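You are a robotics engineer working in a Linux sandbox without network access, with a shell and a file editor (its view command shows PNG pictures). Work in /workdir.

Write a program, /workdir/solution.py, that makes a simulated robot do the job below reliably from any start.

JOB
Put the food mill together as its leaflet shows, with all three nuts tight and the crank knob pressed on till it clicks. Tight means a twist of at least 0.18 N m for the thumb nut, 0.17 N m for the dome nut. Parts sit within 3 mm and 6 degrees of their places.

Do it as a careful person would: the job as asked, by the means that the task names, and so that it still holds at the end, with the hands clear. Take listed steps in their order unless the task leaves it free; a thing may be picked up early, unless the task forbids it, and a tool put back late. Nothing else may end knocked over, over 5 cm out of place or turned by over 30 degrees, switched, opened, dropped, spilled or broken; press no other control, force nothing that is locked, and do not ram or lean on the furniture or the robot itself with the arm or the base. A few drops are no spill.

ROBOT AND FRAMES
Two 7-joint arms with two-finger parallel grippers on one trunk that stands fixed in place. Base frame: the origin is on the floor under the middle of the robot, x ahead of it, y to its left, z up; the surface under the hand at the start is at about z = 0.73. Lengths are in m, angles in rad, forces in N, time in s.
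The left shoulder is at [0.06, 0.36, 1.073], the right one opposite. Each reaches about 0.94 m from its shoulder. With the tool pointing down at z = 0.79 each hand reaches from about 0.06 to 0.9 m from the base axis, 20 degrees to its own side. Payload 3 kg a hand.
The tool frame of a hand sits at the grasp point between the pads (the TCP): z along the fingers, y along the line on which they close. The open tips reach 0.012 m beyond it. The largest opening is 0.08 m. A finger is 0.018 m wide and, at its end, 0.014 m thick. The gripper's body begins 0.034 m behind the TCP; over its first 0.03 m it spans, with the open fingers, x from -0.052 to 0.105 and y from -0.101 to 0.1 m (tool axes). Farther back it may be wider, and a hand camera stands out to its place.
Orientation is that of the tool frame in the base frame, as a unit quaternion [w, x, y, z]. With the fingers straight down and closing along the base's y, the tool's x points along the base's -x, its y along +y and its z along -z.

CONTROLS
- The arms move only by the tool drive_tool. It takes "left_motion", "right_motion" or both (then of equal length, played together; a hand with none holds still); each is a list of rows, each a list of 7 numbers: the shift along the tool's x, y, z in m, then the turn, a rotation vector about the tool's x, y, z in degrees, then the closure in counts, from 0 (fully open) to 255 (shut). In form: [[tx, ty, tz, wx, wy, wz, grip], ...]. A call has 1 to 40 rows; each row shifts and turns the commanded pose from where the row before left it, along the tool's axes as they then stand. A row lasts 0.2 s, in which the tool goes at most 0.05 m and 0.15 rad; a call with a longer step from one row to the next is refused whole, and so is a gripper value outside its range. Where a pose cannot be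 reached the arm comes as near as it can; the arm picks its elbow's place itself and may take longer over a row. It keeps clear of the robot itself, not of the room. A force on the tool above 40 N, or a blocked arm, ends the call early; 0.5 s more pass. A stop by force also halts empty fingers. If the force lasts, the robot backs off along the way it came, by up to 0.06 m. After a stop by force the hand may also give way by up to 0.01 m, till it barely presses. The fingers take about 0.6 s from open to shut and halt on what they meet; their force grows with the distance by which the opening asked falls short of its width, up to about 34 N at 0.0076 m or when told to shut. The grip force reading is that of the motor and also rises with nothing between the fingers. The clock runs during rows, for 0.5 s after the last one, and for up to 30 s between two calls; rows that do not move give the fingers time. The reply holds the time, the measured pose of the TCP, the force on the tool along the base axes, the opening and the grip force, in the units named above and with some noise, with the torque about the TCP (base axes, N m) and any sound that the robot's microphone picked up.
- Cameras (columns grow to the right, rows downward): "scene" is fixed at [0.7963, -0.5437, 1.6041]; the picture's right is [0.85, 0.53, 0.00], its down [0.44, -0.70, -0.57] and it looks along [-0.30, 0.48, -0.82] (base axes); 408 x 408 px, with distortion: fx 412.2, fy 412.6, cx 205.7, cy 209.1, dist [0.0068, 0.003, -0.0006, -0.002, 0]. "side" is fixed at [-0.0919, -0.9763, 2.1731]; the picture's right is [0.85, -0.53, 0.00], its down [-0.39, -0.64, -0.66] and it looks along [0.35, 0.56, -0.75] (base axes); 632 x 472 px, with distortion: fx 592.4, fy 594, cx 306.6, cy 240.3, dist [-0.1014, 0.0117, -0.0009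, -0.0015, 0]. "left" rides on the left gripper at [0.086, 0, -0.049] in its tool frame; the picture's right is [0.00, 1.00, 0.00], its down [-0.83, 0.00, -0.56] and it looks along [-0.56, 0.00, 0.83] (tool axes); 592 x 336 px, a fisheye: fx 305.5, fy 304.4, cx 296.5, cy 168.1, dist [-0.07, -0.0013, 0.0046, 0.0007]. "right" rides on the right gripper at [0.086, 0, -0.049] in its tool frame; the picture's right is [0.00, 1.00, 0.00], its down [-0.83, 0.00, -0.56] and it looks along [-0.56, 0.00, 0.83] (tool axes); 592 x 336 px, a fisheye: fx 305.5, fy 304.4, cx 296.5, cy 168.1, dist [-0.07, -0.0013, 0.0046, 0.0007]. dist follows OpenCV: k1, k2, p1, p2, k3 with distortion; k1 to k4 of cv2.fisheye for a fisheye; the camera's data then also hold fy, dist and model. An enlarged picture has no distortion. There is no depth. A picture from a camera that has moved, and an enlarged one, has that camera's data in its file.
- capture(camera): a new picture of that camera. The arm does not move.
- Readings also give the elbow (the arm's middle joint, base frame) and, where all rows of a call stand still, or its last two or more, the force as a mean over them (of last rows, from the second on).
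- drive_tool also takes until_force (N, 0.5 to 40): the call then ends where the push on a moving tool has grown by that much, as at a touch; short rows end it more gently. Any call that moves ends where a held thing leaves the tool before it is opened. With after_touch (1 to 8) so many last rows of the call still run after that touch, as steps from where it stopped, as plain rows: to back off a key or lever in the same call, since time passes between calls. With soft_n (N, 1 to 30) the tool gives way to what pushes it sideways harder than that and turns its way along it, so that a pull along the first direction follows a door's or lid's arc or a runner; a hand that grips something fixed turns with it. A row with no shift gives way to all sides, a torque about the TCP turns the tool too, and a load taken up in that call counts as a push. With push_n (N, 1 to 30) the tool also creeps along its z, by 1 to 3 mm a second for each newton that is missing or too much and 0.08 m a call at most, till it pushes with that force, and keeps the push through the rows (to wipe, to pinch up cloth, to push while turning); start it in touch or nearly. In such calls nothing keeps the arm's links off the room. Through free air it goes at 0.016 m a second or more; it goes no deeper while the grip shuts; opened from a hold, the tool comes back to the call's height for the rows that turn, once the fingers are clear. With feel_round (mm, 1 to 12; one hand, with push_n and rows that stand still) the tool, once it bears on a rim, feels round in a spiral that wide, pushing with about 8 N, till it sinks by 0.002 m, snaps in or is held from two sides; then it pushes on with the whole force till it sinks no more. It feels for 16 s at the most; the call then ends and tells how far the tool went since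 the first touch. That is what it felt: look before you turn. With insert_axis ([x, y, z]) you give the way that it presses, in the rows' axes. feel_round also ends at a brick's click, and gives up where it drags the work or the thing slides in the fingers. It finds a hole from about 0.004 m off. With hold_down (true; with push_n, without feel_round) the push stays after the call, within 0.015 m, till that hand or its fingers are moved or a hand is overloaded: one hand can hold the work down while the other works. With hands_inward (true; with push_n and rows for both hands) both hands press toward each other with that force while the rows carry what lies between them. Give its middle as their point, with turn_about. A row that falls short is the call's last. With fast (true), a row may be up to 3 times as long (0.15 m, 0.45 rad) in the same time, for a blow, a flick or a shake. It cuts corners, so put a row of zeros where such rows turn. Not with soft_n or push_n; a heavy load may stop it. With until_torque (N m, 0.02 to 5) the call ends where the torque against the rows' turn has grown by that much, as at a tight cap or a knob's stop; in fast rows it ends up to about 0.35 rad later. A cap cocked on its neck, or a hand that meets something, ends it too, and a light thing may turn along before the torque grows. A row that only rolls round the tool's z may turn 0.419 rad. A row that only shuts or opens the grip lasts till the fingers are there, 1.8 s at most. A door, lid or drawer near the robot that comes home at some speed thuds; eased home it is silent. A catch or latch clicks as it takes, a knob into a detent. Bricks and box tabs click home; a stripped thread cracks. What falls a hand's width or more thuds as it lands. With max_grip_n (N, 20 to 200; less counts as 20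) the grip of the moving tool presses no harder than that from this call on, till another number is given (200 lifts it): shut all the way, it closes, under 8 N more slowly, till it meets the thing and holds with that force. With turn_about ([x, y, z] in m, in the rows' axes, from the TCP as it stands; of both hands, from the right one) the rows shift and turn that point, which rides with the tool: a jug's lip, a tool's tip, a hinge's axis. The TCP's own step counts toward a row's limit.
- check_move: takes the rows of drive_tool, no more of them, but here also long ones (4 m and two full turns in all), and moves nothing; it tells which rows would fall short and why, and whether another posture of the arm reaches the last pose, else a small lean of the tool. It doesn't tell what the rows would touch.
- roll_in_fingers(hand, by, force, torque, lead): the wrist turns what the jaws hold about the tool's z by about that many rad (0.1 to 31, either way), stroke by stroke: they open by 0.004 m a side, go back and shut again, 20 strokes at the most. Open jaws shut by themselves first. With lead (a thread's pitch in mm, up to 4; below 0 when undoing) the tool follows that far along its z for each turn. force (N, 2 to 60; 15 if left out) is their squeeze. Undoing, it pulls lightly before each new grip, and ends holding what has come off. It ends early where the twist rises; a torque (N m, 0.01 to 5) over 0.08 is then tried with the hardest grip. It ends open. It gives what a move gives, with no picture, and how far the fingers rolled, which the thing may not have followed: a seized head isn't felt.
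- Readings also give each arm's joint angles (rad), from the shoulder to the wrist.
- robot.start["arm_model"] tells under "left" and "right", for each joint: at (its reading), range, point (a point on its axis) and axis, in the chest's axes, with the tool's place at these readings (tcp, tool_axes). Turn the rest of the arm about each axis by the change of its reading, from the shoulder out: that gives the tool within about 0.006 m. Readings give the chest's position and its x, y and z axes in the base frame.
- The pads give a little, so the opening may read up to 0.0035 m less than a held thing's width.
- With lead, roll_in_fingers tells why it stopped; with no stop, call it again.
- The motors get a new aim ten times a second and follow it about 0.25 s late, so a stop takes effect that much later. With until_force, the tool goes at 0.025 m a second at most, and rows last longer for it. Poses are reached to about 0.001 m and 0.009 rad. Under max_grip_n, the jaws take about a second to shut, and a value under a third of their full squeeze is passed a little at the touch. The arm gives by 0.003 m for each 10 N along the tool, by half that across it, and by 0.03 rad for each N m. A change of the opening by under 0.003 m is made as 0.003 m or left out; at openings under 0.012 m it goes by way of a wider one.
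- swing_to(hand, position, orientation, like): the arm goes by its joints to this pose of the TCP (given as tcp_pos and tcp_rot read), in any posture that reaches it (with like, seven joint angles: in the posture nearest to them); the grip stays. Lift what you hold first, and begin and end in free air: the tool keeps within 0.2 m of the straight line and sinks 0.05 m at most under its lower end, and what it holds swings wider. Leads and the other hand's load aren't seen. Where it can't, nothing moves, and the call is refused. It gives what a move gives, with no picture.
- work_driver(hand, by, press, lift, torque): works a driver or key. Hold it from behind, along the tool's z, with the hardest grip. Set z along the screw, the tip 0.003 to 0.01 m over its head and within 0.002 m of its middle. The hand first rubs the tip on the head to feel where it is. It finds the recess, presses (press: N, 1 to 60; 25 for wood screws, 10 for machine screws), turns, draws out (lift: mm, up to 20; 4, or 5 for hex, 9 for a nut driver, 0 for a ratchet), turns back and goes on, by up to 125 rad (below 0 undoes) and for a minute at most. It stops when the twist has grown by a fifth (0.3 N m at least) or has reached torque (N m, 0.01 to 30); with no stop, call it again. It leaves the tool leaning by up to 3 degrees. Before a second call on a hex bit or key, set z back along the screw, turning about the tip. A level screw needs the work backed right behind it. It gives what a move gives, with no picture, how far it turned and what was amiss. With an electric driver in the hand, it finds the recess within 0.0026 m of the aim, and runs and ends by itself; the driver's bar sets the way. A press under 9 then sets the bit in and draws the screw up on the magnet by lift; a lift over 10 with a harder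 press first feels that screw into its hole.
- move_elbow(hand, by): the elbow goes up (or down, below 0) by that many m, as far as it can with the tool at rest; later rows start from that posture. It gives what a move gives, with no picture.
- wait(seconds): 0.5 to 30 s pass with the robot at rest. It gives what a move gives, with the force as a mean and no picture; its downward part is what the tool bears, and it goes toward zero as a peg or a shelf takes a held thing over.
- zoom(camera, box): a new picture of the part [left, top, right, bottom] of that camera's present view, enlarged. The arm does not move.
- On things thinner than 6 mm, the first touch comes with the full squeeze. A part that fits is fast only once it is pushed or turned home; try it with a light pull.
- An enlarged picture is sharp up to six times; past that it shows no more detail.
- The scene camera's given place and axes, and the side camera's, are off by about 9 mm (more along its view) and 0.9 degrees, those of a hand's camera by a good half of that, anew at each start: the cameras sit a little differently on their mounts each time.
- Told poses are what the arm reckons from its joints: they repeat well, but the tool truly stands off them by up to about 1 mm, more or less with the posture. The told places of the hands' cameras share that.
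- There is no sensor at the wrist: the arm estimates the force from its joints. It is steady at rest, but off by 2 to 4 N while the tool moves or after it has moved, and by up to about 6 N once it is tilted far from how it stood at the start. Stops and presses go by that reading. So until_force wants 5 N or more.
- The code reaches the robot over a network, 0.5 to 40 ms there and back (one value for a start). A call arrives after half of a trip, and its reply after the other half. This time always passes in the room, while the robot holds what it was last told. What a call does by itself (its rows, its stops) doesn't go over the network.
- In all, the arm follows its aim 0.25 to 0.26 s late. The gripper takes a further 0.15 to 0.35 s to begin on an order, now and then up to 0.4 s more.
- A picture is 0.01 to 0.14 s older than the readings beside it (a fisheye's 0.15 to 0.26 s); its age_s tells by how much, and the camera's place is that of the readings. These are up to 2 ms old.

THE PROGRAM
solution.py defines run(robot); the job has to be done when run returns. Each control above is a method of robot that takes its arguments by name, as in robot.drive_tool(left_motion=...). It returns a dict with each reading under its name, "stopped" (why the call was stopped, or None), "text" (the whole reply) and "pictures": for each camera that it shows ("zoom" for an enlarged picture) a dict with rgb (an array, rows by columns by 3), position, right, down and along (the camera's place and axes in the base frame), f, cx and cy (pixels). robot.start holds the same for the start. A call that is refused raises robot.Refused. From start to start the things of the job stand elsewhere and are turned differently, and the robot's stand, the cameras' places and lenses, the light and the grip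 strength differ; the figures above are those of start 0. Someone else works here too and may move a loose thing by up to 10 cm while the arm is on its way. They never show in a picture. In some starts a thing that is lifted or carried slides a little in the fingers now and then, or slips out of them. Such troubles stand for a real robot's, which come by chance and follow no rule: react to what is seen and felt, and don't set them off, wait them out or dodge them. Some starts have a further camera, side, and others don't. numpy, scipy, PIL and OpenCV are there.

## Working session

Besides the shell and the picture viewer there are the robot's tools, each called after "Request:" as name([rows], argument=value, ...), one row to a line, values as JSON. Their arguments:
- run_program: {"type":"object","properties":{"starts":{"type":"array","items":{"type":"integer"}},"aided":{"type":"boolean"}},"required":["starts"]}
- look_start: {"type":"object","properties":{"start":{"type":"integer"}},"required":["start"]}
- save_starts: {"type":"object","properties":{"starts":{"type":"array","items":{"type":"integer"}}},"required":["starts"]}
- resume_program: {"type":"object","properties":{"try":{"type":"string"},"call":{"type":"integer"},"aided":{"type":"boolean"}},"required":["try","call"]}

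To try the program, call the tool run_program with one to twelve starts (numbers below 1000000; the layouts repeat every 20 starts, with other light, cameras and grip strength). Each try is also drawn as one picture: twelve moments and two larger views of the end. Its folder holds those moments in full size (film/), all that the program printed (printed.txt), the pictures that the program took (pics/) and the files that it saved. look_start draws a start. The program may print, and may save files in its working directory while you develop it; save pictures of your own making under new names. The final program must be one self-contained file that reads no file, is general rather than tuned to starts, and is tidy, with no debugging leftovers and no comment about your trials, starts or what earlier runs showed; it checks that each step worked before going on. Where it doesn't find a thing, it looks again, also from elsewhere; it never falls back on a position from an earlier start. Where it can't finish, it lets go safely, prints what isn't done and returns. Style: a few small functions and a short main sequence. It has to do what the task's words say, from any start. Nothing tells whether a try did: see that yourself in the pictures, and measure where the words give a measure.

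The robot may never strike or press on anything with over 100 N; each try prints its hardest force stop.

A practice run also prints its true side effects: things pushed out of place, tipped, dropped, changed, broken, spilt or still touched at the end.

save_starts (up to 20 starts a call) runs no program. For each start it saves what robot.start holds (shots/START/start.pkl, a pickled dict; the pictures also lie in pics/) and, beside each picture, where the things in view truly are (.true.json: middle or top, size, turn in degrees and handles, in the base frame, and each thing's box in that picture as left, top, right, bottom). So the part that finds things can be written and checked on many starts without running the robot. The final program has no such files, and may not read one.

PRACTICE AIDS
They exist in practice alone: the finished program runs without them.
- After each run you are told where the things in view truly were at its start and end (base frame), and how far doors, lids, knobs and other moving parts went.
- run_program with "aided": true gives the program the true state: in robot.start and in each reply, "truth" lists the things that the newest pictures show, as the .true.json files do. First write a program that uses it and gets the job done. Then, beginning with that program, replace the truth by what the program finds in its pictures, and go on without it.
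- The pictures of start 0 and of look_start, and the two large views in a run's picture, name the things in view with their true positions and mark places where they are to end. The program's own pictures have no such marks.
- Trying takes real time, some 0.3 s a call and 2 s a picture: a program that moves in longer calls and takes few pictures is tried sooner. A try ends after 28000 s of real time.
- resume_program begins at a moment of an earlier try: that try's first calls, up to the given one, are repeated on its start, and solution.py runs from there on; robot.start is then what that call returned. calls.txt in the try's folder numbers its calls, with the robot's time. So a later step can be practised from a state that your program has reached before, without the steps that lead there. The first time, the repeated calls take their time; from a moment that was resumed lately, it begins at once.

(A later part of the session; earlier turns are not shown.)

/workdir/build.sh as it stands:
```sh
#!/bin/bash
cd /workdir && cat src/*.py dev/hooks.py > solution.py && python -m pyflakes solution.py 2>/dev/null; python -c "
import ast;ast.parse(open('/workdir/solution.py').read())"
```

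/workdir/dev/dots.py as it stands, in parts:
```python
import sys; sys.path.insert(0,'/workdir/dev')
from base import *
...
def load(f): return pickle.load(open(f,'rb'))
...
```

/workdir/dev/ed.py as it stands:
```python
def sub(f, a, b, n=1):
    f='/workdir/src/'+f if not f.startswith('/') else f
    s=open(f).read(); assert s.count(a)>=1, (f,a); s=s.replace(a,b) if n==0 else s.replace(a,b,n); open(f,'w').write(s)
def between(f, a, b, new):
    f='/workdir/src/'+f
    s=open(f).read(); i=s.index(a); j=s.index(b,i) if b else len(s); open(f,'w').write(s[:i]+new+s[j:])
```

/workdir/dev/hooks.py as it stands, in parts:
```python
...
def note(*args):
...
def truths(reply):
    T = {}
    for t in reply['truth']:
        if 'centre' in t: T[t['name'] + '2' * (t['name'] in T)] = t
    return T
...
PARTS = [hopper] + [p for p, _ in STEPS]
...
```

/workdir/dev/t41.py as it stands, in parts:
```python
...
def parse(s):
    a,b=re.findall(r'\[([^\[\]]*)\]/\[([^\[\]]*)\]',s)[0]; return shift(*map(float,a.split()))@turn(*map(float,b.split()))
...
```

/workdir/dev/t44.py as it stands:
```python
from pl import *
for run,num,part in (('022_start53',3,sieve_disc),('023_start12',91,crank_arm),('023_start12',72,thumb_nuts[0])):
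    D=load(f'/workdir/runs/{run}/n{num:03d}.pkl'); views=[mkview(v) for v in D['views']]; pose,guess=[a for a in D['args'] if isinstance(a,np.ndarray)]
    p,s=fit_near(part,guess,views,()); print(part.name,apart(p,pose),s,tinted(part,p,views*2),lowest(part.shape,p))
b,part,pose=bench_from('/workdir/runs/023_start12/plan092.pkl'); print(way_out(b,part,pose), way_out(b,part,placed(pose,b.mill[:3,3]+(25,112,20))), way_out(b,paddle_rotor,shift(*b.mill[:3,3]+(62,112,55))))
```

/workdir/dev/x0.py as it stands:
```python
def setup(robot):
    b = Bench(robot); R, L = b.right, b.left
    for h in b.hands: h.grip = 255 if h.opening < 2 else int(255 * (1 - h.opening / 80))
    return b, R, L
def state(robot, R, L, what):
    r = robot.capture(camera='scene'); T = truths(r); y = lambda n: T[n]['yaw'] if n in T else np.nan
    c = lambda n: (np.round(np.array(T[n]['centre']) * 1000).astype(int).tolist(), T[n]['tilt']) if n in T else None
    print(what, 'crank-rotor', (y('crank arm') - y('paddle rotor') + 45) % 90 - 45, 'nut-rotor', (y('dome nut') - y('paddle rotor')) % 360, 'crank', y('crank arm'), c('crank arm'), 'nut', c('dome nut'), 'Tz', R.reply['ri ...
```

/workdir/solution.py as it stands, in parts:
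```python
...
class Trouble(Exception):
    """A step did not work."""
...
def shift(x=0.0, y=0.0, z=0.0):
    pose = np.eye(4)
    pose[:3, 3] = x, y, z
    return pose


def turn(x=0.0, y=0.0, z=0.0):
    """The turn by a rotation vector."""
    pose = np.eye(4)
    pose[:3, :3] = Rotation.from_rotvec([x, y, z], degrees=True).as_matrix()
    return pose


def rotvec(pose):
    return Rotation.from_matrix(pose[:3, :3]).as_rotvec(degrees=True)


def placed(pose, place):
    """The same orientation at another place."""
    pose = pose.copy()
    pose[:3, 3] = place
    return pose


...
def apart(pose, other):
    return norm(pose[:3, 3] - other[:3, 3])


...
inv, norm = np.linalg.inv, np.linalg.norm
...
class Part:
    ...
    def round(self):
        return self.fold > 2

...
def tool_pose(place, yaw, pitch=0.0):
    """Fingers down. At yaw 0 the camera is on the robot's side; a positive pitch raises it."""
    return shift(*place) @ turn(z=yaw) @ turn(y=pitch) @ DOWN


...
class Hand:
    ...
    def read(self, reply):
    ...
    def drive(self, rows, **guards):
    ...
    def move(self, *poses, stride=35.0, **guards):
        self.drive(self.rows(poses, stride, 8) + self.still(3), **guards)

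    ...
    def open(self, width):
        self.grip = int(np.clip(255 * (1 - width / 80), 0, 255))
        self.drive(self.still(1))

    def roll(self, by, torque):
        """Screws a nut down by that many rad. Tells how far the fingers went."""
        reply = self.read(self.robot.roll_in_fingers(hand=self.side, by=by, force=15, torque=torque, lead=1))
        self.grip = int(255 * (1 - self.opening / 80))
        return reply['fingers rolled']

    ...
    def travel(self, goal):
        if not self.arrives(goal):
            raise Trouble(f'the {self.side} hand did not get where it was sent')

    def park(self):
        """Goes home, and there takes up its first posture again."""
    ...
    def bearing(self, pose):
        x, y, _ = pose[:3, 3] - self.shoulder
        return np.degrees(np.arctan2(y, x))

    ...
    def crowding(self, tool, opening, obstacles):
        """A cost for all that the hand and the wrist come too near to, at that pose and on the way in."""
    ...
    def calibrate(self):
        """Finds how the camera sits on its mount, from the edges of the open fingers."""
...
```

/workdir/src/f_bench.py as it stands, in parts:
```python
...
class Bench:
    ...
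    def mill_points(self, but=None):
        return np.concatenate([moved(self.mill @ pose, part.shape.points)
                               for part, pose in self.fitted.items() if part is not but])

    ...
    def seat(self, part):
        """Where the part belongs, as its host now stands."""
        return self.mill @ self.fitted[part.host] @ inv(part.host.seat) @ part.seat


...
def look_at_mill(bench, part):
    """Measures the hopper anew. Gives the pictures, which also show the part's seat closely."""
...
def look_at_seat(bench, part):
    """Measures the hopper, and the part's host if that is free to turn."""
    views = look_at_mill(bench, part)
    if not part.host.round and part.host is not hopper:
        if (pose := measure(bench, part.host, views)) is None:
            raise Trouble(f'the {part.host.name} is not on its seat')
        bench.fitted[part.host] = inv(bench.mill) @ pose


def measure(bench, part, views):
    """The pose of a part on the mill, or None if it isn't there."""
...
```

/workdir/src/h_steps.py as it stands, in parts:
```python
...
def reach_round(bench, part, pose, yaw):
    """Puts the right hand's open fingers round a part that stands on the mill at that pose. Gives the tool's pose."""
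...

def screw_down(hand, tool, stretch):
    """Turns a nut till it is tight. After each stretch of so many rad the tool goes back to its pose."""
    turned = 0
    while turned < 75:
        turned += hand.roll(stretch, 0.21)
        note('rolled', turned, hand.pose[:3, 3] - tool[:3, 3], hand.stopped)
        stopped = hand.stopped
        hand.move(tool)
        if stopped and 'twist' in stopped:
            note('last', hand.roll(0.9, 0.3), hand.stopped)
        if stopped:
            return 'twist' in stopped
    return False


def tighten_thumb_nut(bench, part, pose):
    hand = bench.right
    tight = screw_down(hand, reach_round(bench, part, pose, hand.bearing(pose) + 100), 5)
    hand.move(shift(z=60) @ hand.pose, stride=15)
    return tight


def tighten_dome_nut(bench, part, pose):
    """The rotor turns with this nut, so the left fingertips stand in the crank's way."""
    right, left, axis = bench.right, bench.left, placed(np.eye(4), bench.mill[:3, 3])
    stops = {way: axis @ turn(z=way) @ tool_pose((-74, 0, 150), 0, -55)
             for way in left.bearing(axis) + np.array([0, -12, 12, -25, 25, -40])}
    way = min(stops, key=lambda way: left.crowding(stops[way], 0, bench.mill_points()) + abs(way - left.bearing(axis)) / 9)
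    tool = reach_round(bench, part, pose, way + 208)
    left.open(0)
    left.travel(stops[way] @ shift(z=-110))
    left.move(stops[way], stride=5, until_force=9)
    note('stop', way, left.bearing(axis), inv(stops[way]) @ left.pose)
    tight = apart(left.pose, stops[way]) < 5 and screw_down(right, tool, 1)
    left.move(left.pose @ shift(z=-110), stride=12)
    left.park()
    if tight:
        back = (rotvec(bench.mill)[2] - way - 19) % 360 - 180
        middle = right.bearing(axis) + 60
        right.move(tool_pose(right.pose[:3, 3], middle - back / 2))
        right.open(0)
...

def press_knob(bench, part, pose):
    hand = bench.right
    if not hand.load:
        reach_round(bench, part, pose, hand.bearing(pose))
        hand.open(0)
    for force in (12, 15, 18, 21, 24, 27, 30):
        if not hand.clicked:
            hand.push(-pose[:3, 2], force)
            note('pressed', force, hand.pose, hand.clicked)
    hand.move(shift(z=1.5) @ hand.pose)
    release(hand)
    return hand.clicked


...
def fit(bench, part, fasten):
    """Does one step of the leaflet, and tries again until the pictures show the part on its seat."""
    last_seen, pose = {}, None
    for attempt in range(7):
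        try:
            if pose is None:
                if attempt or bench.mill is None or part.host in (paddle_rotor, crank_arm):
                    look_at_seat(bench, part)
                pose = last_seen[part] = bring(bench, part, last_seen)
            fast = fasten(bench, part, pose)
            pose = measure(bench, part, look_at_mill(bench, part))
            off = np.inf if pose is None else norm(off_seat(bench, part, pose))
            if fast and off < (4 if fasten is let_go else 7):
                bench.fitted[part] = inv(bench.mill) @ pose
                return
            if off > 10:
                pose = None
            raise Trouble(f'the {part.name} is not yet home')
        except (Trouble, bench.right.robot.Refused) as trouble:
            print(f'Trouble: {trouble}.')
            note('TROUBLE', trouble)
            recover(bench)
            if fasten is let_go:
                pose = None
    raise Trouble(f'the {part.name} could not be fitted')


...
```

Request:
resume_program(try="031_start70", call=571, aided=true)

```text
start 70: the program ran to its end; ended at 1968 s after 53 calls; force stops 0; side effects: none; picture: runs/038_start70/film.png
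truly, at the start (base frame, m): mill hopper middle [0.477, -0.231, 0.799], turned -90.0 degrees; sieve disc middle [0.575, 0.125, 0.757], turned 90.0 degrees; paddle rotor middle [0.561, 0.002, 0.791], turned -170.0 degrees; cross bar middle [0.475, 0.05, 0.751], turned -90.0 degrees; bearing bush middle [0.421, -0.087, 0.747], turned 101.0 degrees; crank arm middle [0.389, 0.071, 0.758], turned 133.0 degrees; thumb nut middle [0.294, 0.172, 0.737], turned -133.0 degrees; thumb nut middle [0.433, 0.203, 0.742], turned 1.0 degrees; dome nut middle [0.28, 0.086, 0.738], turned 26.0 degrees; crank knob middle [0.427, -0.017, 0.753], turned -55.0 degrees; shaker beaker middle [0.53, 0.27, 0.796], turned -90.0 degrees; gravy shaker leaflet middle [0.844, 0.27, 0.863], turned -90.0 degrees; food mill leaflet middle [0.777, -0.272, 0.863], turned -95.0 degrees; sealing ring middle [0.427, 0.275, 0.75], turned 90.0 degrees; tea towel middle [0.438, -0.529, 0.759], its own corners [[0.587, -0.484, 0.737], [0.45, -0.507, 0.737], [0.318, -0.603, 0.748], [0.409, -0.542, 0.788]], 19% lying open; wooden tray middle [0.46, -0.505, 0.747], turned -90.0 degrees
truly, at the end (base frame, m): mill hopper middle [0.478, -0.23, 0.799], turned -89.0 degrees; sieve disc middle [0.514, -0.231, 0.787], turned 68.0 degrees; paddle rotor middle [0.515, -0.23, 0.835], turned 159.0 degrees; cross bar middle [0.515, -0.23, 0.856], turned -89.0 degrees; bearing bush middle [0.515, -0.23, 0.86], turned 92.0 degrees; crank arm middle [0.523, -0.196, 0.883], turned 76.0 degrees; thumb nut middle [0.511, -0.13, 0.866], turned 81.0 degrees; thumb nut middle [0.516, -0.33, 0.866], turned -91.0 degrees; dome nut middle [0.515, -0.229, 0.887], turned 34.0 degrees; crank knob middle [0.427, -0.017, 0.753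], turned -55.0 degrees; food mill leaflet middle [0.777, -0.272, 0.863], turned -95.0 degrees; mill parts board middle [0.48, 0.05, 0.744], turned -90.0 degrees; wooden tray middle [0.46, -0.505, 0.747], turned -90.0 degrees; shaker beaker middle [0.53, 0.27, 0.796], turned -90.0 degrees; tea towel middle [0.438, -0.529, 0.759], its own corners [[0.587, -0.484, 0.737], [0.45, -0.507, 0.737], [0.318, -0.603, 0.748], [0.409, -0.542, 0.788]], 19% lying open; sealing ring middle [0.427, 0.275, 0.75], turned 90.0 degrees
(236.0, 7.0, 146.0)
0.908 (235.0, 7.0, 146.0)  None [-1.7 -1.6  0.6]
0.908 (235.0, 7.0, 145.0)  None [-2.7 -0.4 -0.8]
0.908 (235.0, 7.0, 146.0)  None [-1.1 -1.3  0.1]
0.908 (236.0, 7.0, 145.0)  None [-2.  -1.7  0.2]
0.908 (235.0, 7.0, 146.0)  None [-1.9 -1.2  0.8]
dither [235.25   7.  ]
```

```bash
cd /workdir && OMP_NUM_THREADS=1 timeout 500 python dev/t45.py 2>&1 | tail -22 | cut -c1-160; cat > dev/x1.py <<'EOF'
def nr(robot):
    T = truths(robot.capture(camera='scene')); y = lambda n: T[n]['yaw'] if n in T else np.nan
    return int((y('dome nut') - y('paddle rotor')) % 360), int((y('crank arm') - y('paddle rotor') + 45) % 90 - 45), T['crank arm']['tilt']
def run(robot):
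    b, R, L = setup(robot); place = np.array((515, -230.6, 892.6)); stop = L.pose.copy()
    print([t for t in robot.capture(camera='scene')['truth'] if t['name'] == 'dome nut'])
    L.move(stop @ shift(z=-60), stride=12)
    R.move(tool_pose(place, 160)); R.open(0); R.move(tool_pose(place, 112)); R.open(37)
    L.move(stop, stride=5, until_force=9); F0 = np.array(robot.wait(seconds=1.5)['left_force'])
    tangent = np.array([np.sin(np.radians(110)), -np.cos(np.radians(110)), 0])
    for k in range(5):
        R.move(tool_pose(place, 105)); R.open(0); out = []
        for j in range(6):
            R.drive([[0, 0, 0, 0, 0, -4, 255]] * 2); r = robot.wait(seconds=1)
            out.append(f"{nr(robot)} {(np.array(r['left_force']) - F0) @ tangent * 0.066:.2f}")
        print(' | '.join(out)); R.open(37)
EOF
cat src/*.py dev/hooks.py dev/x0.py dev/x1.py > solution.py
```

```text
021_start21 crank-rotor 6.5 tilt rel 0.7 rotor tilt 2.4 shares 0.86 0.89 knob in crank [35.1  0.8 20.5] knob z 166.4
021_start24 crank-rotor 6.2 tilt rel 0.6 rotor tilt 2.0 shares 0.83 0.86 knob in crank [36.2  1.5 19.1] knob z 166.3
022_start40 crank-rotor 6.2 tilt rel 0.4 rotor tilt 2.9 shares 0.84 0.88 knob in crank [35.2  0.7 20.5] knob z 165.9
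022_start44 crank-rotor 6.5 tilt rel 1.2 rotor tilt 3.6 shares 0.90 0.90 knob in crank [36.3  0.7 20.6] knob z 165.1
022_start53 crank-rotor 6.7 tilt rel 0.6 rotor tilt 2.3 shares 0.84 0.88 knob in crank [35.4 -0.5 20.8] knob z 166.3
022_start55 crank-rotor 5.8 tilt rel 1.0 rotor tilt 2.8 shares 0.83 0.88 knob in crank [35.6  1.2 19.9] knob z 165.4
027_start70 crank-rotor 6.3 tilt rel 0.4 rotor tilt 3.3 shares 0.87 0.88 knob in crank [35.   0.5 21. ] knob z 164.9
027_start71 crank-rotor 6.3 tilt rel 1.1 rotor tilt 2.3 shares 0.89 0.88 knob in crank [35.2  0.5 20.5] knob z 166.6
```

Request:
resume_program(try="031_start70", call=571, aided=true)

```text
start 70: the program ran to its end; ended at 1999 s after 113 calls; force stops 0; side effects: mill crank is still touched; picture: runs/039_start70/film.png
truly, at the start (base frame, m): mill hopper middle [0.477, -0.231, 0.799], turned -90.0 degrees; sieve disc middle [0.575, 0.125, 0.757], turned 90.0 degrees; paddle rotor middle [0.561, 0.002, 0.791], turned -170.0 degrees; cross bar middle [0.475, 0.05, 0.751], turned -90.0 degrees; bearing bush middle [0.421, -0.087, 0.747], turned 101.0 degrees; crank arm middle [0.389, 0.071, 0.758], turned 133.0 degrees; thumb nut middle [0.294, 0.172, 0.737], turned -133.0 degrees; thumb nut middle [0.433, 0.203, 0.742], turned 1.0 degrees; dome nut middle [0.28, 0.086, 0.738], turned 26.0 degrees; crank knob middle [0.427, -0.017, 0.753], turned -55.0 degrees; shaker beaker middle [0.53, 0.27, 0.796], turned -90.0 degrees; gravy shaker leaflet middle [0.844, 0.27, 0.863], turned -90.0 degrees; food mill leaflet middle [0.777, -0.272, 0.863], turned -95.0 degrees; sealing ring middle [0.427, 0.275, 0.75], turned 90.0 degrees; tea towel middle [0.438, -0.529, 0.759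], its own corners [[0.587, -0.484, 0.737], [0.45, -0.507, 0.737], [0.318, -0.603, 0.748], [0.409, -0.542, 0.788]], 19% lying open; wooden tray middle [0.46, -0.505, 0.747], turned -90.0 degrees
truly, at the end (base frame, m): mill hopper middle [0.478, -0.23, 0.799], turned -89.0 degrees; sieve disc middle [0.514, -0.231, 0.787], turned 68.0 degrees; paddle rotor middle [0.514, -0.231, 0.835], turned -161.0 degrees; cross bar middle [0.515, -0.23, 0.856], turned -89.0 degrees; bearing bush middle [0.514, -0.23, 0.86], turned 93.0 degrees; crank arm middle [0.505, -0.198, 0.882], turned 106.0 degrees; thumb nut middle [0.512, -0.13, 0.866], turned 81.0 degrees; thumb nut middle [0.516, -0.329, 0.866], turned -91.0 degrees; dome nut middle [0.515, -0.231, 0.887], turned -65.0 degrees; crank knob middle [0.427, -0.017, 0.753], turned -55.0 degrees; mill parts board middle [0.48, 0.05, 0.744], turned -90.0 degrees; food mill leaflet middle [0.777, -0.272, 0.863], turned -95.0 degrees; wooden tray middle [0.46, -0.505, 0.747], turned -90.0 degrees; tea towel middle [0.438, -0.529, 0.759], its own corners [[0.587, -0.484, 0.737], [0.45, -0.507, 0.737], [0.318, -0.603, 0.748], [0.409, -0.542, 0.788]], 19% lying open
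[{'name': 'dome nut', 'centre': [0.514, -0.231, 0.887], 'size': [0.025, 0.024, 0.017], 'yaw': 105.0, 'tilt': 0, 'foot_top_z': [0.878, 0.895]}]
(236, 7, 1) -0.07 | (244, 6, 1) -0.02 | (251, 5, 1) -0.00 | (258, 4, 1) 0.02 | (262, -1, 1) 0.02 | (268, -3, 1) 0.02
(274, -4, 1) 0.02 | (280, -5, 2) 0.01 | (289, -5, 2) -0.00 | (298, -5, 1) 0.02 | (305, -5, 2) 0.02 | (313, -5, 1) 0.02
(320, -5, 2) -0.03 | (328, -5, 2) -0.02 | (336, -5, 2) -0.03 | (344, -5, 2) -0.02 | (352, -5, 2) -0.03 | (1, -4, 1) -0.03
(8, -4, 2) -0.01 | (16, -4, 2) -0.01 | (24, -4, 1) -0.02 | (32, -5, 1) -0.01 | (40, -5, 1) -0.02 | (48, -5, 1) -0.01
(55, -4, 2) -0.01 | (64, -4, 2) -0.03 | (72, -4, 2) -0.02 | (80, -4, 2) -0.02 | (88, -4, 2) -0.02 | (96, -4, 2) -0.02
```

Request:
resume_program(try="033_start70", call=626, aided=true)

```text
start 70: the program ran to its end; ended at 2089 s after 113 calls; force stops 0; side effects: none; picture: runs/040_start70/film.png
truly, at the start (base frame, m): mill hopper middle [0.477, -0.231, 0.799], turned -90.0 degrees; sieve disc middle [0.575, 0.125, 0.757], turned 90.0 degrees; paddle rotor middle [0.561, 0.002, 0.791], turned -170.0 degrees; cross bar middle [0.475, 0.05, 0.751], turned -90.0 degrees; bearing bush middle [0.421, -0.087, 0.747], turned 101.0 degrees; crank arm middle [0.389, 0.071, 0.758], turned 133.0 degrees; thumb nut middle [0.294, 0.172, 0.737], turned -133.0 degrees; thumb nut middle [0.433, 0.203, 0.742], turned 1.0 degrees; dome nut middle [0.28, 0.086, 0.738], turned 26.0 degrees; crank knob middle [0.427, -0.017, 0.753], turned -55.0 degrees; shaker beaker middle [0.53, 0.27, 0.796], turned -90.0 degrees; gravy shaker leaflet middle [0.844, 0.27, 0.863], turned -90.0 degrees; food mill leaflet middle [0.777, -0.272, 0.863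], turned -95.0 degrees; sealing ring middle [0.427, 0.275, 0.75], turned 90.0 degrees; tea towel middle [0.438, -0.529, 0.759], its own corners [[0.587, -0.484, 0.737], [0.45, -0.507, 0.737], [0.318, -0.603, 0.748], [0.409, -0.542, 0.788]], 19% lying open; wooden tray middle [0.46, -0.505, 0.747], turned -90.0 degrees
truly, at the end (base frame, m): mill hopper middle [0.478, -0.231, 0.799], turned -89.0 degrees; sieve disc middle [0.514, -0.23, 0.787], turned 68.0 degrees; paddle rotor middle [0.514, -0.231, 0.835], turned -157.0 degrees; cross bar middle [0.514, -0.231, 0.856], turned -89.0 degrees; bearing bush middle [0.514, -0.23, 0.86], turned 110.0 degrees; crank arm middle [0.503, -0.198, 0.883], turned 109.0 degrees; thumb nut middle [0.512, -0.13, 0.866], turned 80.0 degrees; thumb nut middle [0.515, -0.33, 0.866], turned -92.0 degrees; dome nut middle [0.514, -0.231, 0.887], turned -147.0 degrees; crank knob middle [0.427, -0.017, 0.753], turned -55.0 degrees; mill parts board middle [0.48, 0.05, 0.744], turned -90.0 degrees; food mill leaflet middle [0.777, -0.272, 0.863], turned -95.0 degrees; wooden tray middle [0.46, -0.505, 0.747], turned -90.0 degrees; tea towel middle [0.438, -0.529, 0.759], its own corners [[0.587, -0.484, 0.737], [0.45, -0.507, 0.737], [0.318, -0.603, 0.748], [0.409, -0.542, 0.788]], 19% lying open
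[{'name': 'dome nut', 'centre': [0.514, -0.231, 0.887], 'size': [0.025, 0.024, 0.017], 'yaw': 36.0, 'tilt': 0, 'foot_top_z': [0.878, 0.895]}]
(163, 5, 1) -0.16 | (169, 6, 1) -0.15 | (178, 6, 1) -0.14 | (186, 5, 1) -0.06 | (194, 5, 1) -0.05 | (202, 5, 1) -0.01
(207, 5, 0) -0.15 | (215, 5, 0) -0.09 | (224, 5, 0) -0.02 | (232, 5, 1) -0.01 | (240, 5, 1) 0.02 | (245, 5, 1) -0.15
(245, 4, 1) 0.04 | (250, 4, 1) -0.10 | (258, 3, 1) 0.05 | (262, -1, 1) 0.05 | (267, -4, 1) 0.05 | (273, -6, 1) 0.03
(282, -5, 1) 0.03 | (290, -5, 1) 0.03 | (298, -5, 1) 0.03 | (306, -5, 1) 0.03 | (314, -5, 1) 0.04 | (323, -5, 1) 0.04
(330, -4, 2) 0.04 | (337, -5, 2) 0.03 | (345, -5, 2) 0.03 | (353, -5, 2) 0.03 | (1, -5, 2) 0.04 | (9, -5, 2) 0.02
```

```bash
cd /workdir && cat dev/t45.py; for d in runs/02[0-7]_start*; do [ -f $d/log.txt ] && grep "measure crank arm" $d/log.txt | head -1 | sed -E "s/.*\/(\[[^]]*\]) #([0-9]+)/$(basename $d) \1 #\2/"; done
```

```text
from pl import *
for f in sorted(glob.glob('/workdir/runs/02[1-9]_start*/log.txt')):
    L=open(f).read().split('\n'); ks=[i for i,l in enumerate(L) if 'measure crank knob' in l]
    if not ks or '023' in f: continue
    G=lambda l: load(f.replace('log.txt','n%03d.pkl'%int(re.search(r'#(\d+)',l)[1])))
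    P=lambda D:[a for a in D['args'] if isinstance(a,np.ndarray)][0]
    D=G(L[ks[-1]]); views=[mkview(v) for v in D['views']]; knob=P(D); mill=P(G(L[ks[-1]-1]))
    crank=P(G([l for l in L[:ks[-1]] if 'measure crank arm' in l][-1]))
    scr=[moved(mill@p.seat,p.shape.faces) for p in (hopper,cross_bar,bearing_bush,dome_nut)]+[moved(knob,KNOB.faces)]
    crank,sc=best_fit(CRANK,[crank@shift(-33)@turn(z=a)@shift(33) for a in range(-9,10,3)],views,cube(3,1.5),3,screens=scr)
    yaw=rotvec(inv(mill)@crank)[2]
    rotor,sr=best_fit(ROTOR,[mill@turn(z=yaw+a)@paddle_rotor.seat for a in np.r_[-12:13:3,78:103:3]],views,cube(3,1.5),4,screens=scr+[moved(crank,CRANK.faces)])
    rel=inv(rotor)@crank; d=(np.degrees(np.arctan2(rel[1,0],rel[0,0]))+45)%90-45
    print(f[14:-8],'crank-rotor %.1f'%d,'tilt rel %.1f'%angle(UP,rel[:3,2]),'rotor tilt %.1f'%angle(UP,rotor[:3,2]),'shares %.2f %.2f'%(sc,sr),'knob in crank',(inv(crank)@knob)[:3,3].round(1),'knob z %.1f'%(knob[2,3]-mill[2,3]),flush=True)
021_start21 [1.2 6.5 0.6] #74
021_start24 [ 0.6  6.3 -0. ] #121
022_start40 [0.9 6.4 0.2] #60
022_start44 [-0.2  7.7  0.8] #68
022_start53 [-0.2  6.7  0.6] #60
022_start55 [0.6 7.  0.2] #81
022_start57 [0.2 7.1 0.7] #67
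023_start10 [0.3 6.4 0.6] #99
023_start14 [1.6 6.  0.7] #90
023_start5 [-0.5  6.3  0.4] #105
023_start6 [0.2 6.3 0.2] #107
023_start7 [ 1.7  6.4 -0.7] #113
027_start70 [0.4 7.5 0.6] #64
027_start71 [0.  5.9 0.6] #93
```

```bash
cd /workdir && python - <<'EOF'
import sys; sys.path.insert(0,'/workdir/dev')
from ed import *
s=open('src/h_steps.py').read()
a=s.index('def screw_down'); b=s.index('def press_knob')
s=s[:a]+'''def screw_down(hand, tool, stretch):
    """Turns a nut till it is tight. After each stretch of so many rad the tool goes back to its pose."""
    turned, stopped = 0, None
    while turned < 75 and not stopped:
        turned += hand.roll(stretch, 0.21)
        note('rolled', turned, hand.pose[:3, 3] - tool[:3, 3], hand.stopped)
        stopped = hand.stopped
        hand.move(tool)
    if 'twist' not in str(stopped):
        return False
    for _ in range(4):  # the twist is felt only roughly, so the nut is drawn up as far as the fingers' grip takes it
        last = hand.roll(0.9, 0.5)
        note('last', last, hand.stopped)
        hand.move(tool)
    return True


def twirl(hand, middle, by):
    """Shuts the fingers on the nut between them, turns it by that angle about a middle yaw, and opens them."""
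    place = hand.pose[:3, 3].copy()
    hand.move(tool_pose(place, middle - by / 2))
    hand.open(0)
    hand.move(tool_pose(place, middle + by / 2))
    hand.open(37)


def tighten_thumb_nut(bench, part, pose):
    hand = bench.right
    tight = screw_down(hand, reach_round(bench, part, pose, hand.bearing(pose) + 100), 5)
    hand.move(shift(z=60) @ hand.pose, stride=15)
    return tight


def screw_dome_nut(bench, part, pose):
    """The rotor turns with this nut, so the left fingertips stand in the crank's way. A second try eases the nut first."""
    right, left, axis = bench.right, bench.left, placed(np.eye(4), bench.mill[:3, 3])
    stops = {way: axis @ turn(z=way) @ tool_pose((-74, 0, 150), 0, -55)
             for way in left.bearing(axis) + np.array([0, -12, 12, -25, 25, -40])}
    way = min(stops, key=lambda way: left.crowding(stops[way], 0, bench.mill_points()) + abs(way - left.bearing(axis)) / 9)
    easing = 0 if right.load else 8
    tool = reach_round(bench, part, pose, way + 208)
    left.open(0)
    left.travel(stops[way] @ shift(z=-110))
    left.move(stops[way], stride=5, until_force=9)
    note('stop', way, left.bearing(axis), inv(stops[way]) @ left.pose)
    tight = False
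    if apart(left.pose, stops[way]) < 5:
        for _ in range(easing):
            twirl(right, way + 180, 56)
        tight = screw_down(right, tool, 1)
    left.move(left.pose @ shift(z=-110), stride=12)
    left.park()
    if tight:  # the crank is turned to where the knob is easy to press on
        twirl(right, right.bearing(axis) + 60, (rotvec(bench.mill)[2] - way - 19) % 360 - 180)
    right.move(shift(z=60) @ right.pose, stride=15)
    return tight


def crank_twist(bench):
    """How far the crank is turned against the rotor's square."""
    views = look_at_mill(bench, crank_arm)
    crank, rotor = (remeasure(bench, part, views) for part in (crank_arm, paddle_rotor))
    return abs((rotvec(inv(rotor) @ crank)[2] + 45) % 90 - 45)


def tighten_dome_nut(bench, part, pose):
    """A crank that is wedged beyond the play of its square jams the nut short of its seat."""
    for _ in range(3):
        if not screw_dome_nut(bench, part, pose):
            return False
        twist = crank_twist(bench)
        note('twist', twist)
        if twist < 7:
            break
        print('The crank is wedged on its square.')
        pose = measure(bench, part, look_at_mill(bench, part))
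    return True


'''+s[b:]
open('src/h_steps.py','w').write(s)
sub('f_bench.py','''        if (pose := measure(bench, part.host, views)) is None:
            raise Trouble(f'the {part.host.name} is not on its seat')
        bench.fitted[part.host] = inv(bench.mill) @ pose
''','''        remeasure(bench, part.host, views)


def remeasure(bench, part, views):
    """Notes how a part that has been fitted now stands, and gives that pose."""
    if (pose := measure(bench, part, views)) is None:
        raise Trouble(f'the {part.name} is not on its seat')
    bench.fitted[part] = inv(bench.mill) @ pose
    return pose
''')
sub('h_steps.py',"        pose = measure(bench, part, look_at_mill(bench, part))\n    return True","        pose = bench.seat(part)\n    return True")
EOF
ls runs/027_start70/plan*; cat >> dev/x0.py <<'EOF'
def restore(b, path):
    D = pickle.load(open(path, 'rb'))
    b.things, b.boards, b.bare_top, b.bare_boards = (D[k].astype(float) for k in ('things', 'boards', 'top', 'bare'))
    b.mill, b.fitted = D['mill'], {PARTS[k]: v for k, v in D['fitted'].items()}; b.emptied, b.sighted, b.views = [], {}, []
def nr(robot):
    T = truths(robot.capture(camera='scene')); y = lambda n: T[n]['yaw'] if n in T else np.nan
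    return (y('dome nut') - y('paddle rotor')) % 360, (y('crank arm') - y('paddle rotor') + 45) % 90 - 45, y('crank arm')
EOF
cat > dev/x1.py <<'EOF'
def run(robot):
    b, R, L = setup(robot); restore(b, '/workdir/runs/027_start70/plan075.pkl')
    L.move(L.pose @ shift(z=-110), stride=12); L.park(); R.move(shift(z=60) @ R.pose)
    for h in b.hands: h.park(); h.open(80); h.calibrate()
    print('before', nr(robot), crank_twist(b))
    for k in range(5):
        tight = screw_dome_nut(b, dome_nut, b.seat(dome_nut)); print(tight, nr(robot), round(crank_twist(b), 1))
EOF
cat src/*.py dev/hooks.py dev/x0.py dev/x1.py > solution.py; python -c "import ast;ast.parse(open('/workdir/solution.py').read())"; grep -n "planned" runs/027_start70/log.txt | tail -5
```

```text
runs/027_start70/plan004.pkl
runs/027_start70/plan012.pkl
runs/027_start70/plan020.pkl
runs/027_start70/plan028.pkl
runs/027_start70/plan036.pkl
runs/027_start70/plan044.pkl
runs/027_start70/plan048.pkl
runs/027_start70/plan058.pkl
runs/027_start70/plan068.pkl
runs/027_start70/plan072.pkl
runs/027_start70/plan076.pkl
runs/027_start70/plan086.pkl
runs/027_start70/plan090.pkl
128:[1180] planned 68 6.07
136:[1236] planned 72 5.01
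144:[1293] planned 76 8.14
216:[1968] planned 86 6.08
224:[2022] planned 90 5.79
```

```bash
cd /workdir && sed -i 's/plan075/plan076/' dev/x1.py && cat src/*.py dev/hooks.py dev/x0.py dev/x1.py > solution.py
```

```text
(no output)
```

Request:
resume_program(try="031_start70", call=571, aided=true)

```text
start 70: the program ran to its end; ended at 3310 s after 451 calls; force stops 0; side effects: none; picture: runs/041_start70/film.png
truly, at the start (base frame, m): mill hopper middle [0.477, -0.231, 0.799], turned -90.0 degrees; sieve disc middle [0.575, 0.125, 0.757], turned 90.0 degrees; paddle rotor middle [0.561, 0.002, 0.791], turned -170.0 degrees; cross bar middle [0.475, 0.05, 0.751], turned -90.0 degrees; bearing bush middle [0.421, -0.087, 0.747], turned 101.0 degrees; crank arm middle [0.389, 0.071, 0.758], turned 133.0 degrees; thumb nut middle [0.294, 0.172, 0.737], turned -133.0 degrees; thumb nut middle [0.433, 0.203, 0.742], turned 1.0 degrees; dome nut middle [0.28, 0.086, 0.738], turned 26.0 degrees; crank knob middle [0.427, -0.017, 0.753], turned -55.0 degrees; shaker beaker middle [0.53, 0.27, 0.796], turned -90.0 degrees; gravy shaker leaflet middle [0.844, 0.27, 0.863], turned -90.0 degrees; food mill leaflet middle [0.777, -0.272, 0.863], turned -95.0 degrees; sealing ring middle [0.427, 0.275, 0.75], turned 90.0 degrees; tea towel middle [0.438, -0.529, 0.759], its own corners [[0.587, -0.484, 0.737], [0.45, -0.507, 0.737], [0.318, -0.603, 0.748], [0.409, -0.542, 0.788]], 19% lying open; wooden tray middle [0.46, -0.505, 0.747], turned -90.0 degrees
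truly, at the end (base frame, m): mill hopper middle [0.478, -0.23, 0.799], turned -89.0 degrees; sieve disc middle [0.513, -0.231, 0.787], turned 66.0 degrees; paddle rotor middle [0.515, -0.23, 0.835], turned 85.0 degrees; cross bar middle [0.515, -0.23, 0.856], turned -89.0 degrees; bearing bush middle [0.516, -0.23, 0.86], turned 55.0 degrees; crank arm middle [0.551, -0.228, 0.882], turned 2.0 degrees; thumb nut middle [0.511, -0.13, 0.866], turned 82.0 degrees; thumb nut middle [0.516, -0.33, 0.866], turned -90.0 degrees; dome nut middle [0.517, -0.23, 0.887], turned -39.0 degrees; crank knob middle [0.427, -0.017, 0.753], turned -55.0 degrees; goat cheese round middle [0.317, 0.639, 0.748], turned 90.0 degrees; goat cheese round middle [0.317, 0.705, 0.748], turned 90.0 degrees; mill parts board middle [0.48, 0.05, 0.744], turned -90.0 degrees; drying board middle [0.387, 0.32, 0.739], turned -90.0 degrees; mixing wheel middle [0.342, 0.275, 0.754], turned 90.0 degrees; food mill leaflet middle [0.777, -0.272, 0.863], turned -95.0 degrees
before (236.0, 7.0, 146.0) 8.2099312867104
True (235.0, 7.0, 3.0) 7.6
True (235.0, 7.0, 3.0) 8.1
True (235.0, 7.0, 2.0) 7.6
True (235.0, 7.0, 6.0) 7.9
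True (236.0, 7.0, 2.0) 8.0
```

```bash
cd /workdir && grep -n "rolled\|last\|stop \|stopped" runs/041_start70/log.txt | cut -c1-130 | head -40; grep "measure" runs/041_start70/log.txt | cut -c1-150 | head -6
```

```text
6:[1955] stop -64.40 -52.40 [ 0.03 -0.05 -0.08]/[ 0.2 -0.1  0.2]
7:[2032] rolled 0.99 [-0.81  1.68 -0.05] None
8:[2042] rolled 1.99 [ 0.49  0.28 -0.25] None
9:[2052] rolled 2.98 [ 0.59  1.08 -0.75] None
10:[2061] rolled 3.98 [-0.01  0.38  0.05] None
11:[2071] rolled 4.97 [-0.21  0.48 -0.15] None
12:[2081] rolled 5.97 [-0.31 -0.22 -0.25] None
13:[2098] rolled 6.63 [ 0.29 -0.72 -0.15] the twist at the wrist rose to the torque asked for
14:[2108] last 0.91 None
15:[2118] last 0.91 None
16:[2138] last 0.91 None
17:[2147] last 0.91 None
22:[2208] stop -52.42 -52.42 [-0.67 -0.26  0.77]/[ 0.2  0.1 -0.1]
23:[2276] rolled 0.99 [-0.09  0.1   0.53] None
24:[2286] rolled 1.99 [-0.09 -0.2  -1.17] None
25:[2295] rolled 2.98 [-0.09  0.1  -0.17] None
26:[2305] rolled 3.98 [-0.19  0.2   0.13] None
27:[2315] rolled 4.97 [-0.19  0.4   0.23] None
28:[2324] rolled 5.97 [-0.39 -0.3  -0.47] None
29:[2334] rolled 6.96 [-0.09  0.1   0.33] None
30:[2344] rolled 7.96 [-0.29  0.1   0.33] None
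31:[2353] rolled 8.96 [-0.49  0.2   0.33] None
32:[2363] rolled 9.95 [ 0.41  0.5  -0.37] None
33:[2373] rolled 10.94 [-0.99 -0.1  -0.67] None
34:[2390] rolled 11.49 [-0.09 -1.    0.33] the twist at the wrist rose to the torque asked for
35:[2400] last 0.91 None
36:[2410] last 0.91 None
37:[2420] last 0.91 None
38:[2430] last 0.91 None
43:[2495] stop -52.41 -52.41 [-0.65  1.32  0.56]/[-0.3 -0.3 -0.1]
44:[2562] rolled 0.99 [-0.9   0.72 -0.01] None
45:[2572] rolled 1.99 [-0.2  -0.38 -0.81] None
46:[2582] rolled 2.98 [0.7  0.22 0.19] None
47:[2592] rolled 3.98 [-0.8  -0.48 -0.01] None
48:[2601] rolled 4.97 [-0.6  -0.08  0.19] None
49:[2611] rolled 5.97 [ 0.1  -0.18 -0.11] None
50:[2621] rolled 6.96 [-0.2  -0.48 -0.21] None
51:[2630] rolled 7.96 [ 0.   -0.08 -0.41] None
52:[2640] rolled 8.96 [-0.5   0.42  0.19] None
53:[2650] rolled 9.95 [ 0.   -0.38 -0.01] None
[1921] measure crank arm [ 486.26 -212.3   876.73]/[  0.7  -1.1 146.6] 0.74 [-2.78 -0.38 -0.88] [-62.99  18.29  -1.02]/[ -0.8  -1.5 145.5] #2
[1921] measure paddle rotor [ 513.83 -231.33  830.56]/[-0.7 -0.8 48.4] 0.72 [-1.19  1.02 -1.42] [-1.19  1.02 -1.42]/[ -1.   -0.1 -43.1] #3
[2176] measure crank arm [ 548.19 -229.27  876.76]/[0.4 0.5 2.7] 0.75 [1.62 1.98 0.52] [-7.8  25.05 -0.3 ]/[ 0.1  1.6 44.4] #5
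[2176] measure paddle rotor [ 514.05 -231.41  830.97]/[ 0.8  0.6 85.1] 0.75 [-1.18  0.45 -0.92] [-1.18  0.45 -0.92]/[ 0.9 -0.2 -6.3] #6
[2460] measure crank arm [ 549.6  -228.47  876.95]/[0.1 0.8 3. ] 0.74 [1.91 1.18 0.35] [1.6  5.72 0.41]/[-0.2 -0.1  7.9] #8
[2460] measure paddle rotor [ 515.3  -230.07  830.91]/[ 0.1  0.9 84.9] 0.79 [-0.27 -0.94 -1.08] [-0.27 -0.94 -1.08]/[ 0.6  0.5 -6.5] #9
```

```bash
cd /workdir && ./build.sh && python -m pyflakes solution.py 2>/dev/null | head; OMP_NUM_THREADS=1 timeout 300 python dev/t44.py 2>&1 | tail -3 | cut -c1-200
```

```text
crank arm 2.842170943040401e-14 0.9505504524862411 1.0 740.3924000257257
thumb nut 7.48198464241806e-13 0.8215308060598676 1.0 739.1447256748166
[-0.  0.  0.] [ 5.45 24.4   0.  ] [14.53 26.25  0.  ]
```

Request:
run_program(starts=[72,73,74,75])

```text
start 72: the program ran to its end; ended at 2101 s after 594 calls; force stops 0; side effects: none; picture: runs/042_start72/film.png
truly, at the start (base frame, m): mill hopper middle [0.543, -0.302, 0.799], turned -89.0 degrees; sieve disc middle [0.625, 0.075, 0.757], turned 90.0 degrees; paddle rotor middle [0.625, -0.075, 0.797], turned -90.0 degrees; cross bar middle [0.525, 0.0, 0.751], turned -90.0 degrees; bearing bush middle [0.464, -0.139, 0.747], turned -49.0 degrees; crank arm middle [0.465, 0.149, 0.759], turned 115.0 degrees; thumb nut middle [0.354, 0.037, 0.74], turned -44.0 degrees; thumb nut middle [0.467, 0.066, 0.747], turned 154.0 degrees; dome nut middle [0.409, 0.047, 0.748], turned 38.0 degrees; crank knob middle [0.472, -0.079, 0.753], turned 108.0 degrees; shaker beaker middle [0.58, 0.22, 0.796], turned -90.0 degrees; mill parts board middle [0.53, 0.0, 0.744], turned -90.0 degrees; sealing ring middle [0.477, 0.225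, 0.75], turned 90.0 degrees; shaker lid middle [0.477, 0.318, 0.766], turned 90.0 degrees; mixing wheel middle [0.392, 0.225, 0.754], turned 90.0 degrees; drying board middle [0.437, 0.27, 0.739], turned -90.0 degrees
truly, at the end (base frame, m): mill hopper middle [0.546, -0.321, 0.799], turned -90.0 degrees; sieve disc middle [0.58, -0.32, 0.787], turned 89.0 degrees; paddle rotor middle [0.582, -0.32, 0.835], turned -93.0 degrees; cross bar middle [0.582, -0.321, 0.856], turned -89.0 degrees; bearing bush middle [0.583, -0.32, 0.861], turned -125.0 degrees; crank arm middle [0.618, -0.319, 0.882], turned 2.0 degrees; thumb nut middle [0.58, -0.221, 0.866], turned -60.0 degrees; thumb nut middle [0.582, -0.421, 0.866], turned 47.0 degrees; dome nut middle [0.585, -0.32, 0.887], turned -64.0 degrees; crank knob middle [0.653, -0.318, 0.896], turned -8.0 degrees; goat cheese round middle [0.367, 0.523, 0.748], turned 90.0 degrees; goat cheese round middle [0.367, 0.589, 0.748], turned 90.0 degrees; lamb patty middle [0.467, 0.557, 0.747], turned 90.0 degrees; tea towel middle [0.488, -0.579, 0.759], its own corners [[0.638, -0.533, 0.737], [0.5, -0.557, 0.737], [0.368, -0.653, 0.748], [0.459, -0.592, 0.788]], 19% lying open; goat cheese round middle [0.367, 0.655, 0.748], turned 90.0 degrees; spout cap middle [0.392, 0.31, 0.748], turned 90.0 degrees
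The food mill is assembled.

start 73: the program ran to its end; ended at 1273 s after 529 calls; force stops 0; side effects: none; picture: runs/042_start73/film.png
truly, at the start (base frame, m): mill hopper middle [0.527, -0.188, 0.799], turned 97.0 degrees; sieve disc middle [0.675, 0.175, 0.757], turned 90.0 degrees; paddle rotor middle [0.675, 0.025, 0.797], turned -90.0 degrees; cross bar middle [0.575, 0.1, 0.751], turned -90.0 degrees; bearing bush middle [0.528, -0.001, 0.747], turned -24.0 degrees; crank arm middle [0.436, 0.112, 0.755], turned -36.0 degrees; thumb nut middle [0.457, 0.018, 0.747], turned -129.0 degrees; thumb nut middle [0.395, -0.019, 0.737], turned -121.0 degrees; dome nut middle [0.409, 0.254, 0.743], turned -142.0 degrees; crank knob middle [0.51, 0.055, 0.761], turned 90.0 degrees; tea towel middle [0.538, -0.479, 0.759], its own corners [[0.688, -0.433, 0.737], [0.55, -0.457, 0.737], [0.418, -0.553, 0.748], [0.509, -0.492, 0.788]], 19% lying open; wooden tray middle [0.56, -0.455, 0.747], turned -90.0 degrees; shaker beaker middle [0.63, 0.32, 0.796], turned -90.0 degrees; mill parts board middle [0.58, 0.1, 0.744], turned -90.0 degrees; sealing ring middle [0.527, 0.325, 0.75], turned 90.0 degrees; mixing wheel middle [0.442, 0.325, 0.754], turned 90.0 degrees
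truly, at the end (base frame, m): mill hopper middle [0.525, -0.19, 0.799], turned 96.0 degrees; sieve disc middle [0.49, -0.193, 0.787], turned 46.0 degrees; paddle rotor middle [0.49, -0.194, 0.835], turned -84.0 degrees; cross bar middle [0.491, -0.195, 0.856], turned -84.0 degrees; bearing bush middle [0.49, -0.194, 0.861], turned -32.0 degrees; crank arm middle [0.455, -0.197, 0.88], turned -174.0 degrees; thumb nut middle [0.5, -0.293, 0.866], turned 152.0 degrees; thumb nut middle [0.48, -0.094, 0.866], turned -94.0 degrees; dome nut middle [0.409, 0.254, 0.743], turned -142.0 degrees; crank knob middle [0.51, 0.055, 0.761], turned 90.0 degrees; spout cap middle [0.442, 0.41, 0.748], turned 90.0 degrees; goat cheese round middle [0.417, 0.623, 0.748], turned 90.0 degrees; shaker lid middle [0.527, 0.418, 0.766], turned 90.0 degrees; tea towel middle [0.538, -0.479, 0.759], its own corners [[0.688, -0.433, 0.737], [0.55, -0.457, 0.737], [0.418, -0.553, 0.748], [0.509, -0.492, 0.788]], 19% lying open; mixing wheel middle [0.442, 0.325, 0.754], turned 90.0 degrees; goat cheese round middle [0.417, 0.689, 0.748], turned 90.0 degrees
Trouble: the right hand did not get where it was sent.
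Trouble: the camera cannot get a good view.
Trouble: the camera cannot get a good view.
Trouble: the camera cannot get a good view.
Trouble: the camera cannot get a good view.
Trouble: the camera cannot get a good view.
Trouble: the camera cannot get a good view.
Giving up: the dome nut could not be fitted. Not fitted: dome nut, crank knob

start 74: the program ran to its end; ended at 2273 s after 681 calls; force stops 0; side effects: none; picture: runs/042_start74/film.png
truly, at the start (base frame, m): mill hopper middle [0.507, -0.196, 0.799], turned -87.0 degrees; sieve disc middle [0.575, 0.175, 0.757], turned 90.0 degrees; paddle rotor middle [0.575, 0.025, 0.797], turned -90.0 degrees; cross bar middle [0.475, 0.1, 0.751], turned -90.0 degrees; bearing bush middle [0.488, -0.043, 0.747], turned -167.0 degrees; crank arm middle [0.402, 0.221, 0.762], turned 149.0 degrees; thumb nut middle [0.319, 0.233, 0.747], turned 122.0 degrees; thumb nut middle [0.319, -0.015, 0.747], turned -114.0 degrees; dome nut middle [0.293, 0.051, 0.738], turned -133.0 degrees; crank knob middle [0.426, 0.04, 0.753], turned 67.0 degrees; shaker beaker middle [0.53, 0.32, 0.796], turned -90.0 degrees; sealing ring middle [0.427, 0.325, 0.75], turned 90.0 degrees; food mill leaflet middle [0.865, -0.221, 0.863], turned -81.0 degrees; wooden tray middle [0.46, -0.455, 0.747], turned -90.0 degrees; tea towel middle [0.438, -0.479, 0.759], its own corners [[0.587, -0.434, 0.737], [0.45, -0.457, 0.737], [0.318, -0.553, 0.748], [0.409, -0.492, 0.788]], 19% lying open; shaker lid middle [0.427, 0.418, 0.766], turned 90.0 degrees
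truly, at the end (base frame, m): mill hopper middle [0.507, -0.196, 0.799], turned -88.0 degrees; sieve disc middle [0.541, -0.195, 0.787], turned 68.0 degrees; paddle rotor middle [0.544, -0.194, 0.835], turned -93.0 degrees; cross bar middle [0.543, -0.194, 0.856], turned -88.0 degrees; bearing bush middle [0.544, -0.194, 0.861], turned -124.0 degrees; crank arm middle [0.58, -0.192, 0.882], turned 3.0 degrees; thumb nut middle [0.547, -0.295, 0.866], turned -5.0 degrees; thumb nut middle [0.539, -0.095, 0.866], turned -175.0 degrees; dome nut middle [0.547, -0.194, 0.887], turned 7.0 degrees; crank knob middle [0.615, -0.19, 0.896], turned 11.0 degrees; shaker lid middle [0.427, 0.418, 0.766], turned 90.0 degrees; tea towel middle [0.438, -0.479, 0.759], its own corners [[0.587, -0.434, 0.737], [0.45, -0.457, 0.737], [0.318, -0.553, 0.748], [0.409, -0.492, 0.788]], 19% lying open; spout cap middle [0.342, 0.41, 0.748], turned 90.0 degrees; goat cheese round middle [0.317, 0.623, 0.748], turned 90.0 degrees; wooden tray middle [0.46, -0.455, 0.747], turned -90.0 degrees; drying board middle [0.387, 0.37, 0.739], turned -90.0 degrees
Trouble: the paddle rotor has slipped out of the fingers.
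Trouble: the thumb nut has been moved.
The food mill is assembled.

start 75: the program ran to its end; ended at 3366 s after 1036 calls; force stops 0; side effects: none; picture: runs/042_start75/film.png
truly, at the start (base frame, m): mill hopper middle [0.57, -0.194, 0.799], turned -86.0 degrees; sieve disc middle [0.675, 0.175, 0.757], turned 90.0 degrees; paddle rotor middle [0.675, 0.025, 0.797], turned -90.0 degrees; cross bar middle [0.575, 0.1, 0.751], turned -90.0 degrees; bearing bush middle [0.51, -0.01, 0.747], turned 90.0 degrees; crank arm middle [0.401, 0.072, 0.745], turned -94.0 degrees; thumb nut middle [0.457, 0.273, 0.743], turned 147.0 degrees; thumb nut middle [0.512, 0.164, 0.747], turned -143.0 degrees; dome nut middle [0.429, -0.012, 0.748], turned 161.0 degrees; crank knob middle [0.529, 0.06, 0.753], turned 161.0 degrees; tea towel middle [0.538, -0.479, 0.759], its own corners [[0.688, -0.433, 0.737], [0.55, -0.457, 0.737], [0.418, -0.553, 0.748], [0.509, -0.492, 0.788]], 19% lying open; wooden tray middle [0.56, -0.455, 0.747], turned -90.0 degrees; shaker beaker middle [0.63, 0.32, 0.796], turned -90.0 degrees; sealing ring middle [0.527, 0.325, 0.75], turned 90.0 degrees; mill parts board middle [0.58, 0.1, 0.744], turned -90.0 degrees; mixing wheel middle [0.442, 0.325, 0.754], turned 90.0 degrees
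truly, at the end (base frame, m): mill hopper middle [0.571, -0.197, 0.799], turned -89.0 degrees; sieve disc middle [0.605, -0.196, 0.787], turned 65.0 degrees; paddle rotor middle [0.607, -0.196, 0.835], turned -96.0 degrees; cross bar middle [0.606, -0.196, 0.856], turned -88.0 degrees; bearing bush middle [0.607, -0.196, 0.861], turned -52.0 degrees; crank arm middle [0.643, -0.196, 0.882], turned 0.0 degrees; thumb nut middle [0.608, -0.296, 0.866], turned -85.0 degrees; thumb nut middle [0.604, -0.096, 0.866], turned 151.0 degrees; dome nut middle [0.609, -0.196, 0.887], turned 145.0 degrees; crank knob middle [0.678, -0.196, 0.896], turned 109.0 degrees; spout cap middle [0.44, 0.41, 0.748], turned 89.0 degrees; goat cheese round middle [0.417, 0.623, 0.748], turned 90.0 degrees; shaker lid middle [0.525, 0.417, 0.766], turned 89.0 degrees; tea towel middle [0.537, -0.478, 0.757], its own corners [[0.688, -0.433, 0.737], [0.55, -0.457, 0.737], [0.418, -0.553, 0.748], [0.508, -0.49, 0.782]], 19% lying open; mixing wheel middle [0.439, 0.325, 0.754], turned 89.0 degrees; goat cheese round middle [0.417, 0.689, 0.748], turned 90.0 degrees
Trouble: the thumb nut has slipped out of the fingers.
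Trouble: the thumb nut has slipped out of the fingers.
Trouble: the dome nut has slipped out of the fingers.
Trouble: the dome nut has slipped out of the fingers.
Trouble: the crank knob has slipped out of the fingers.
The food mill is assembled.
```

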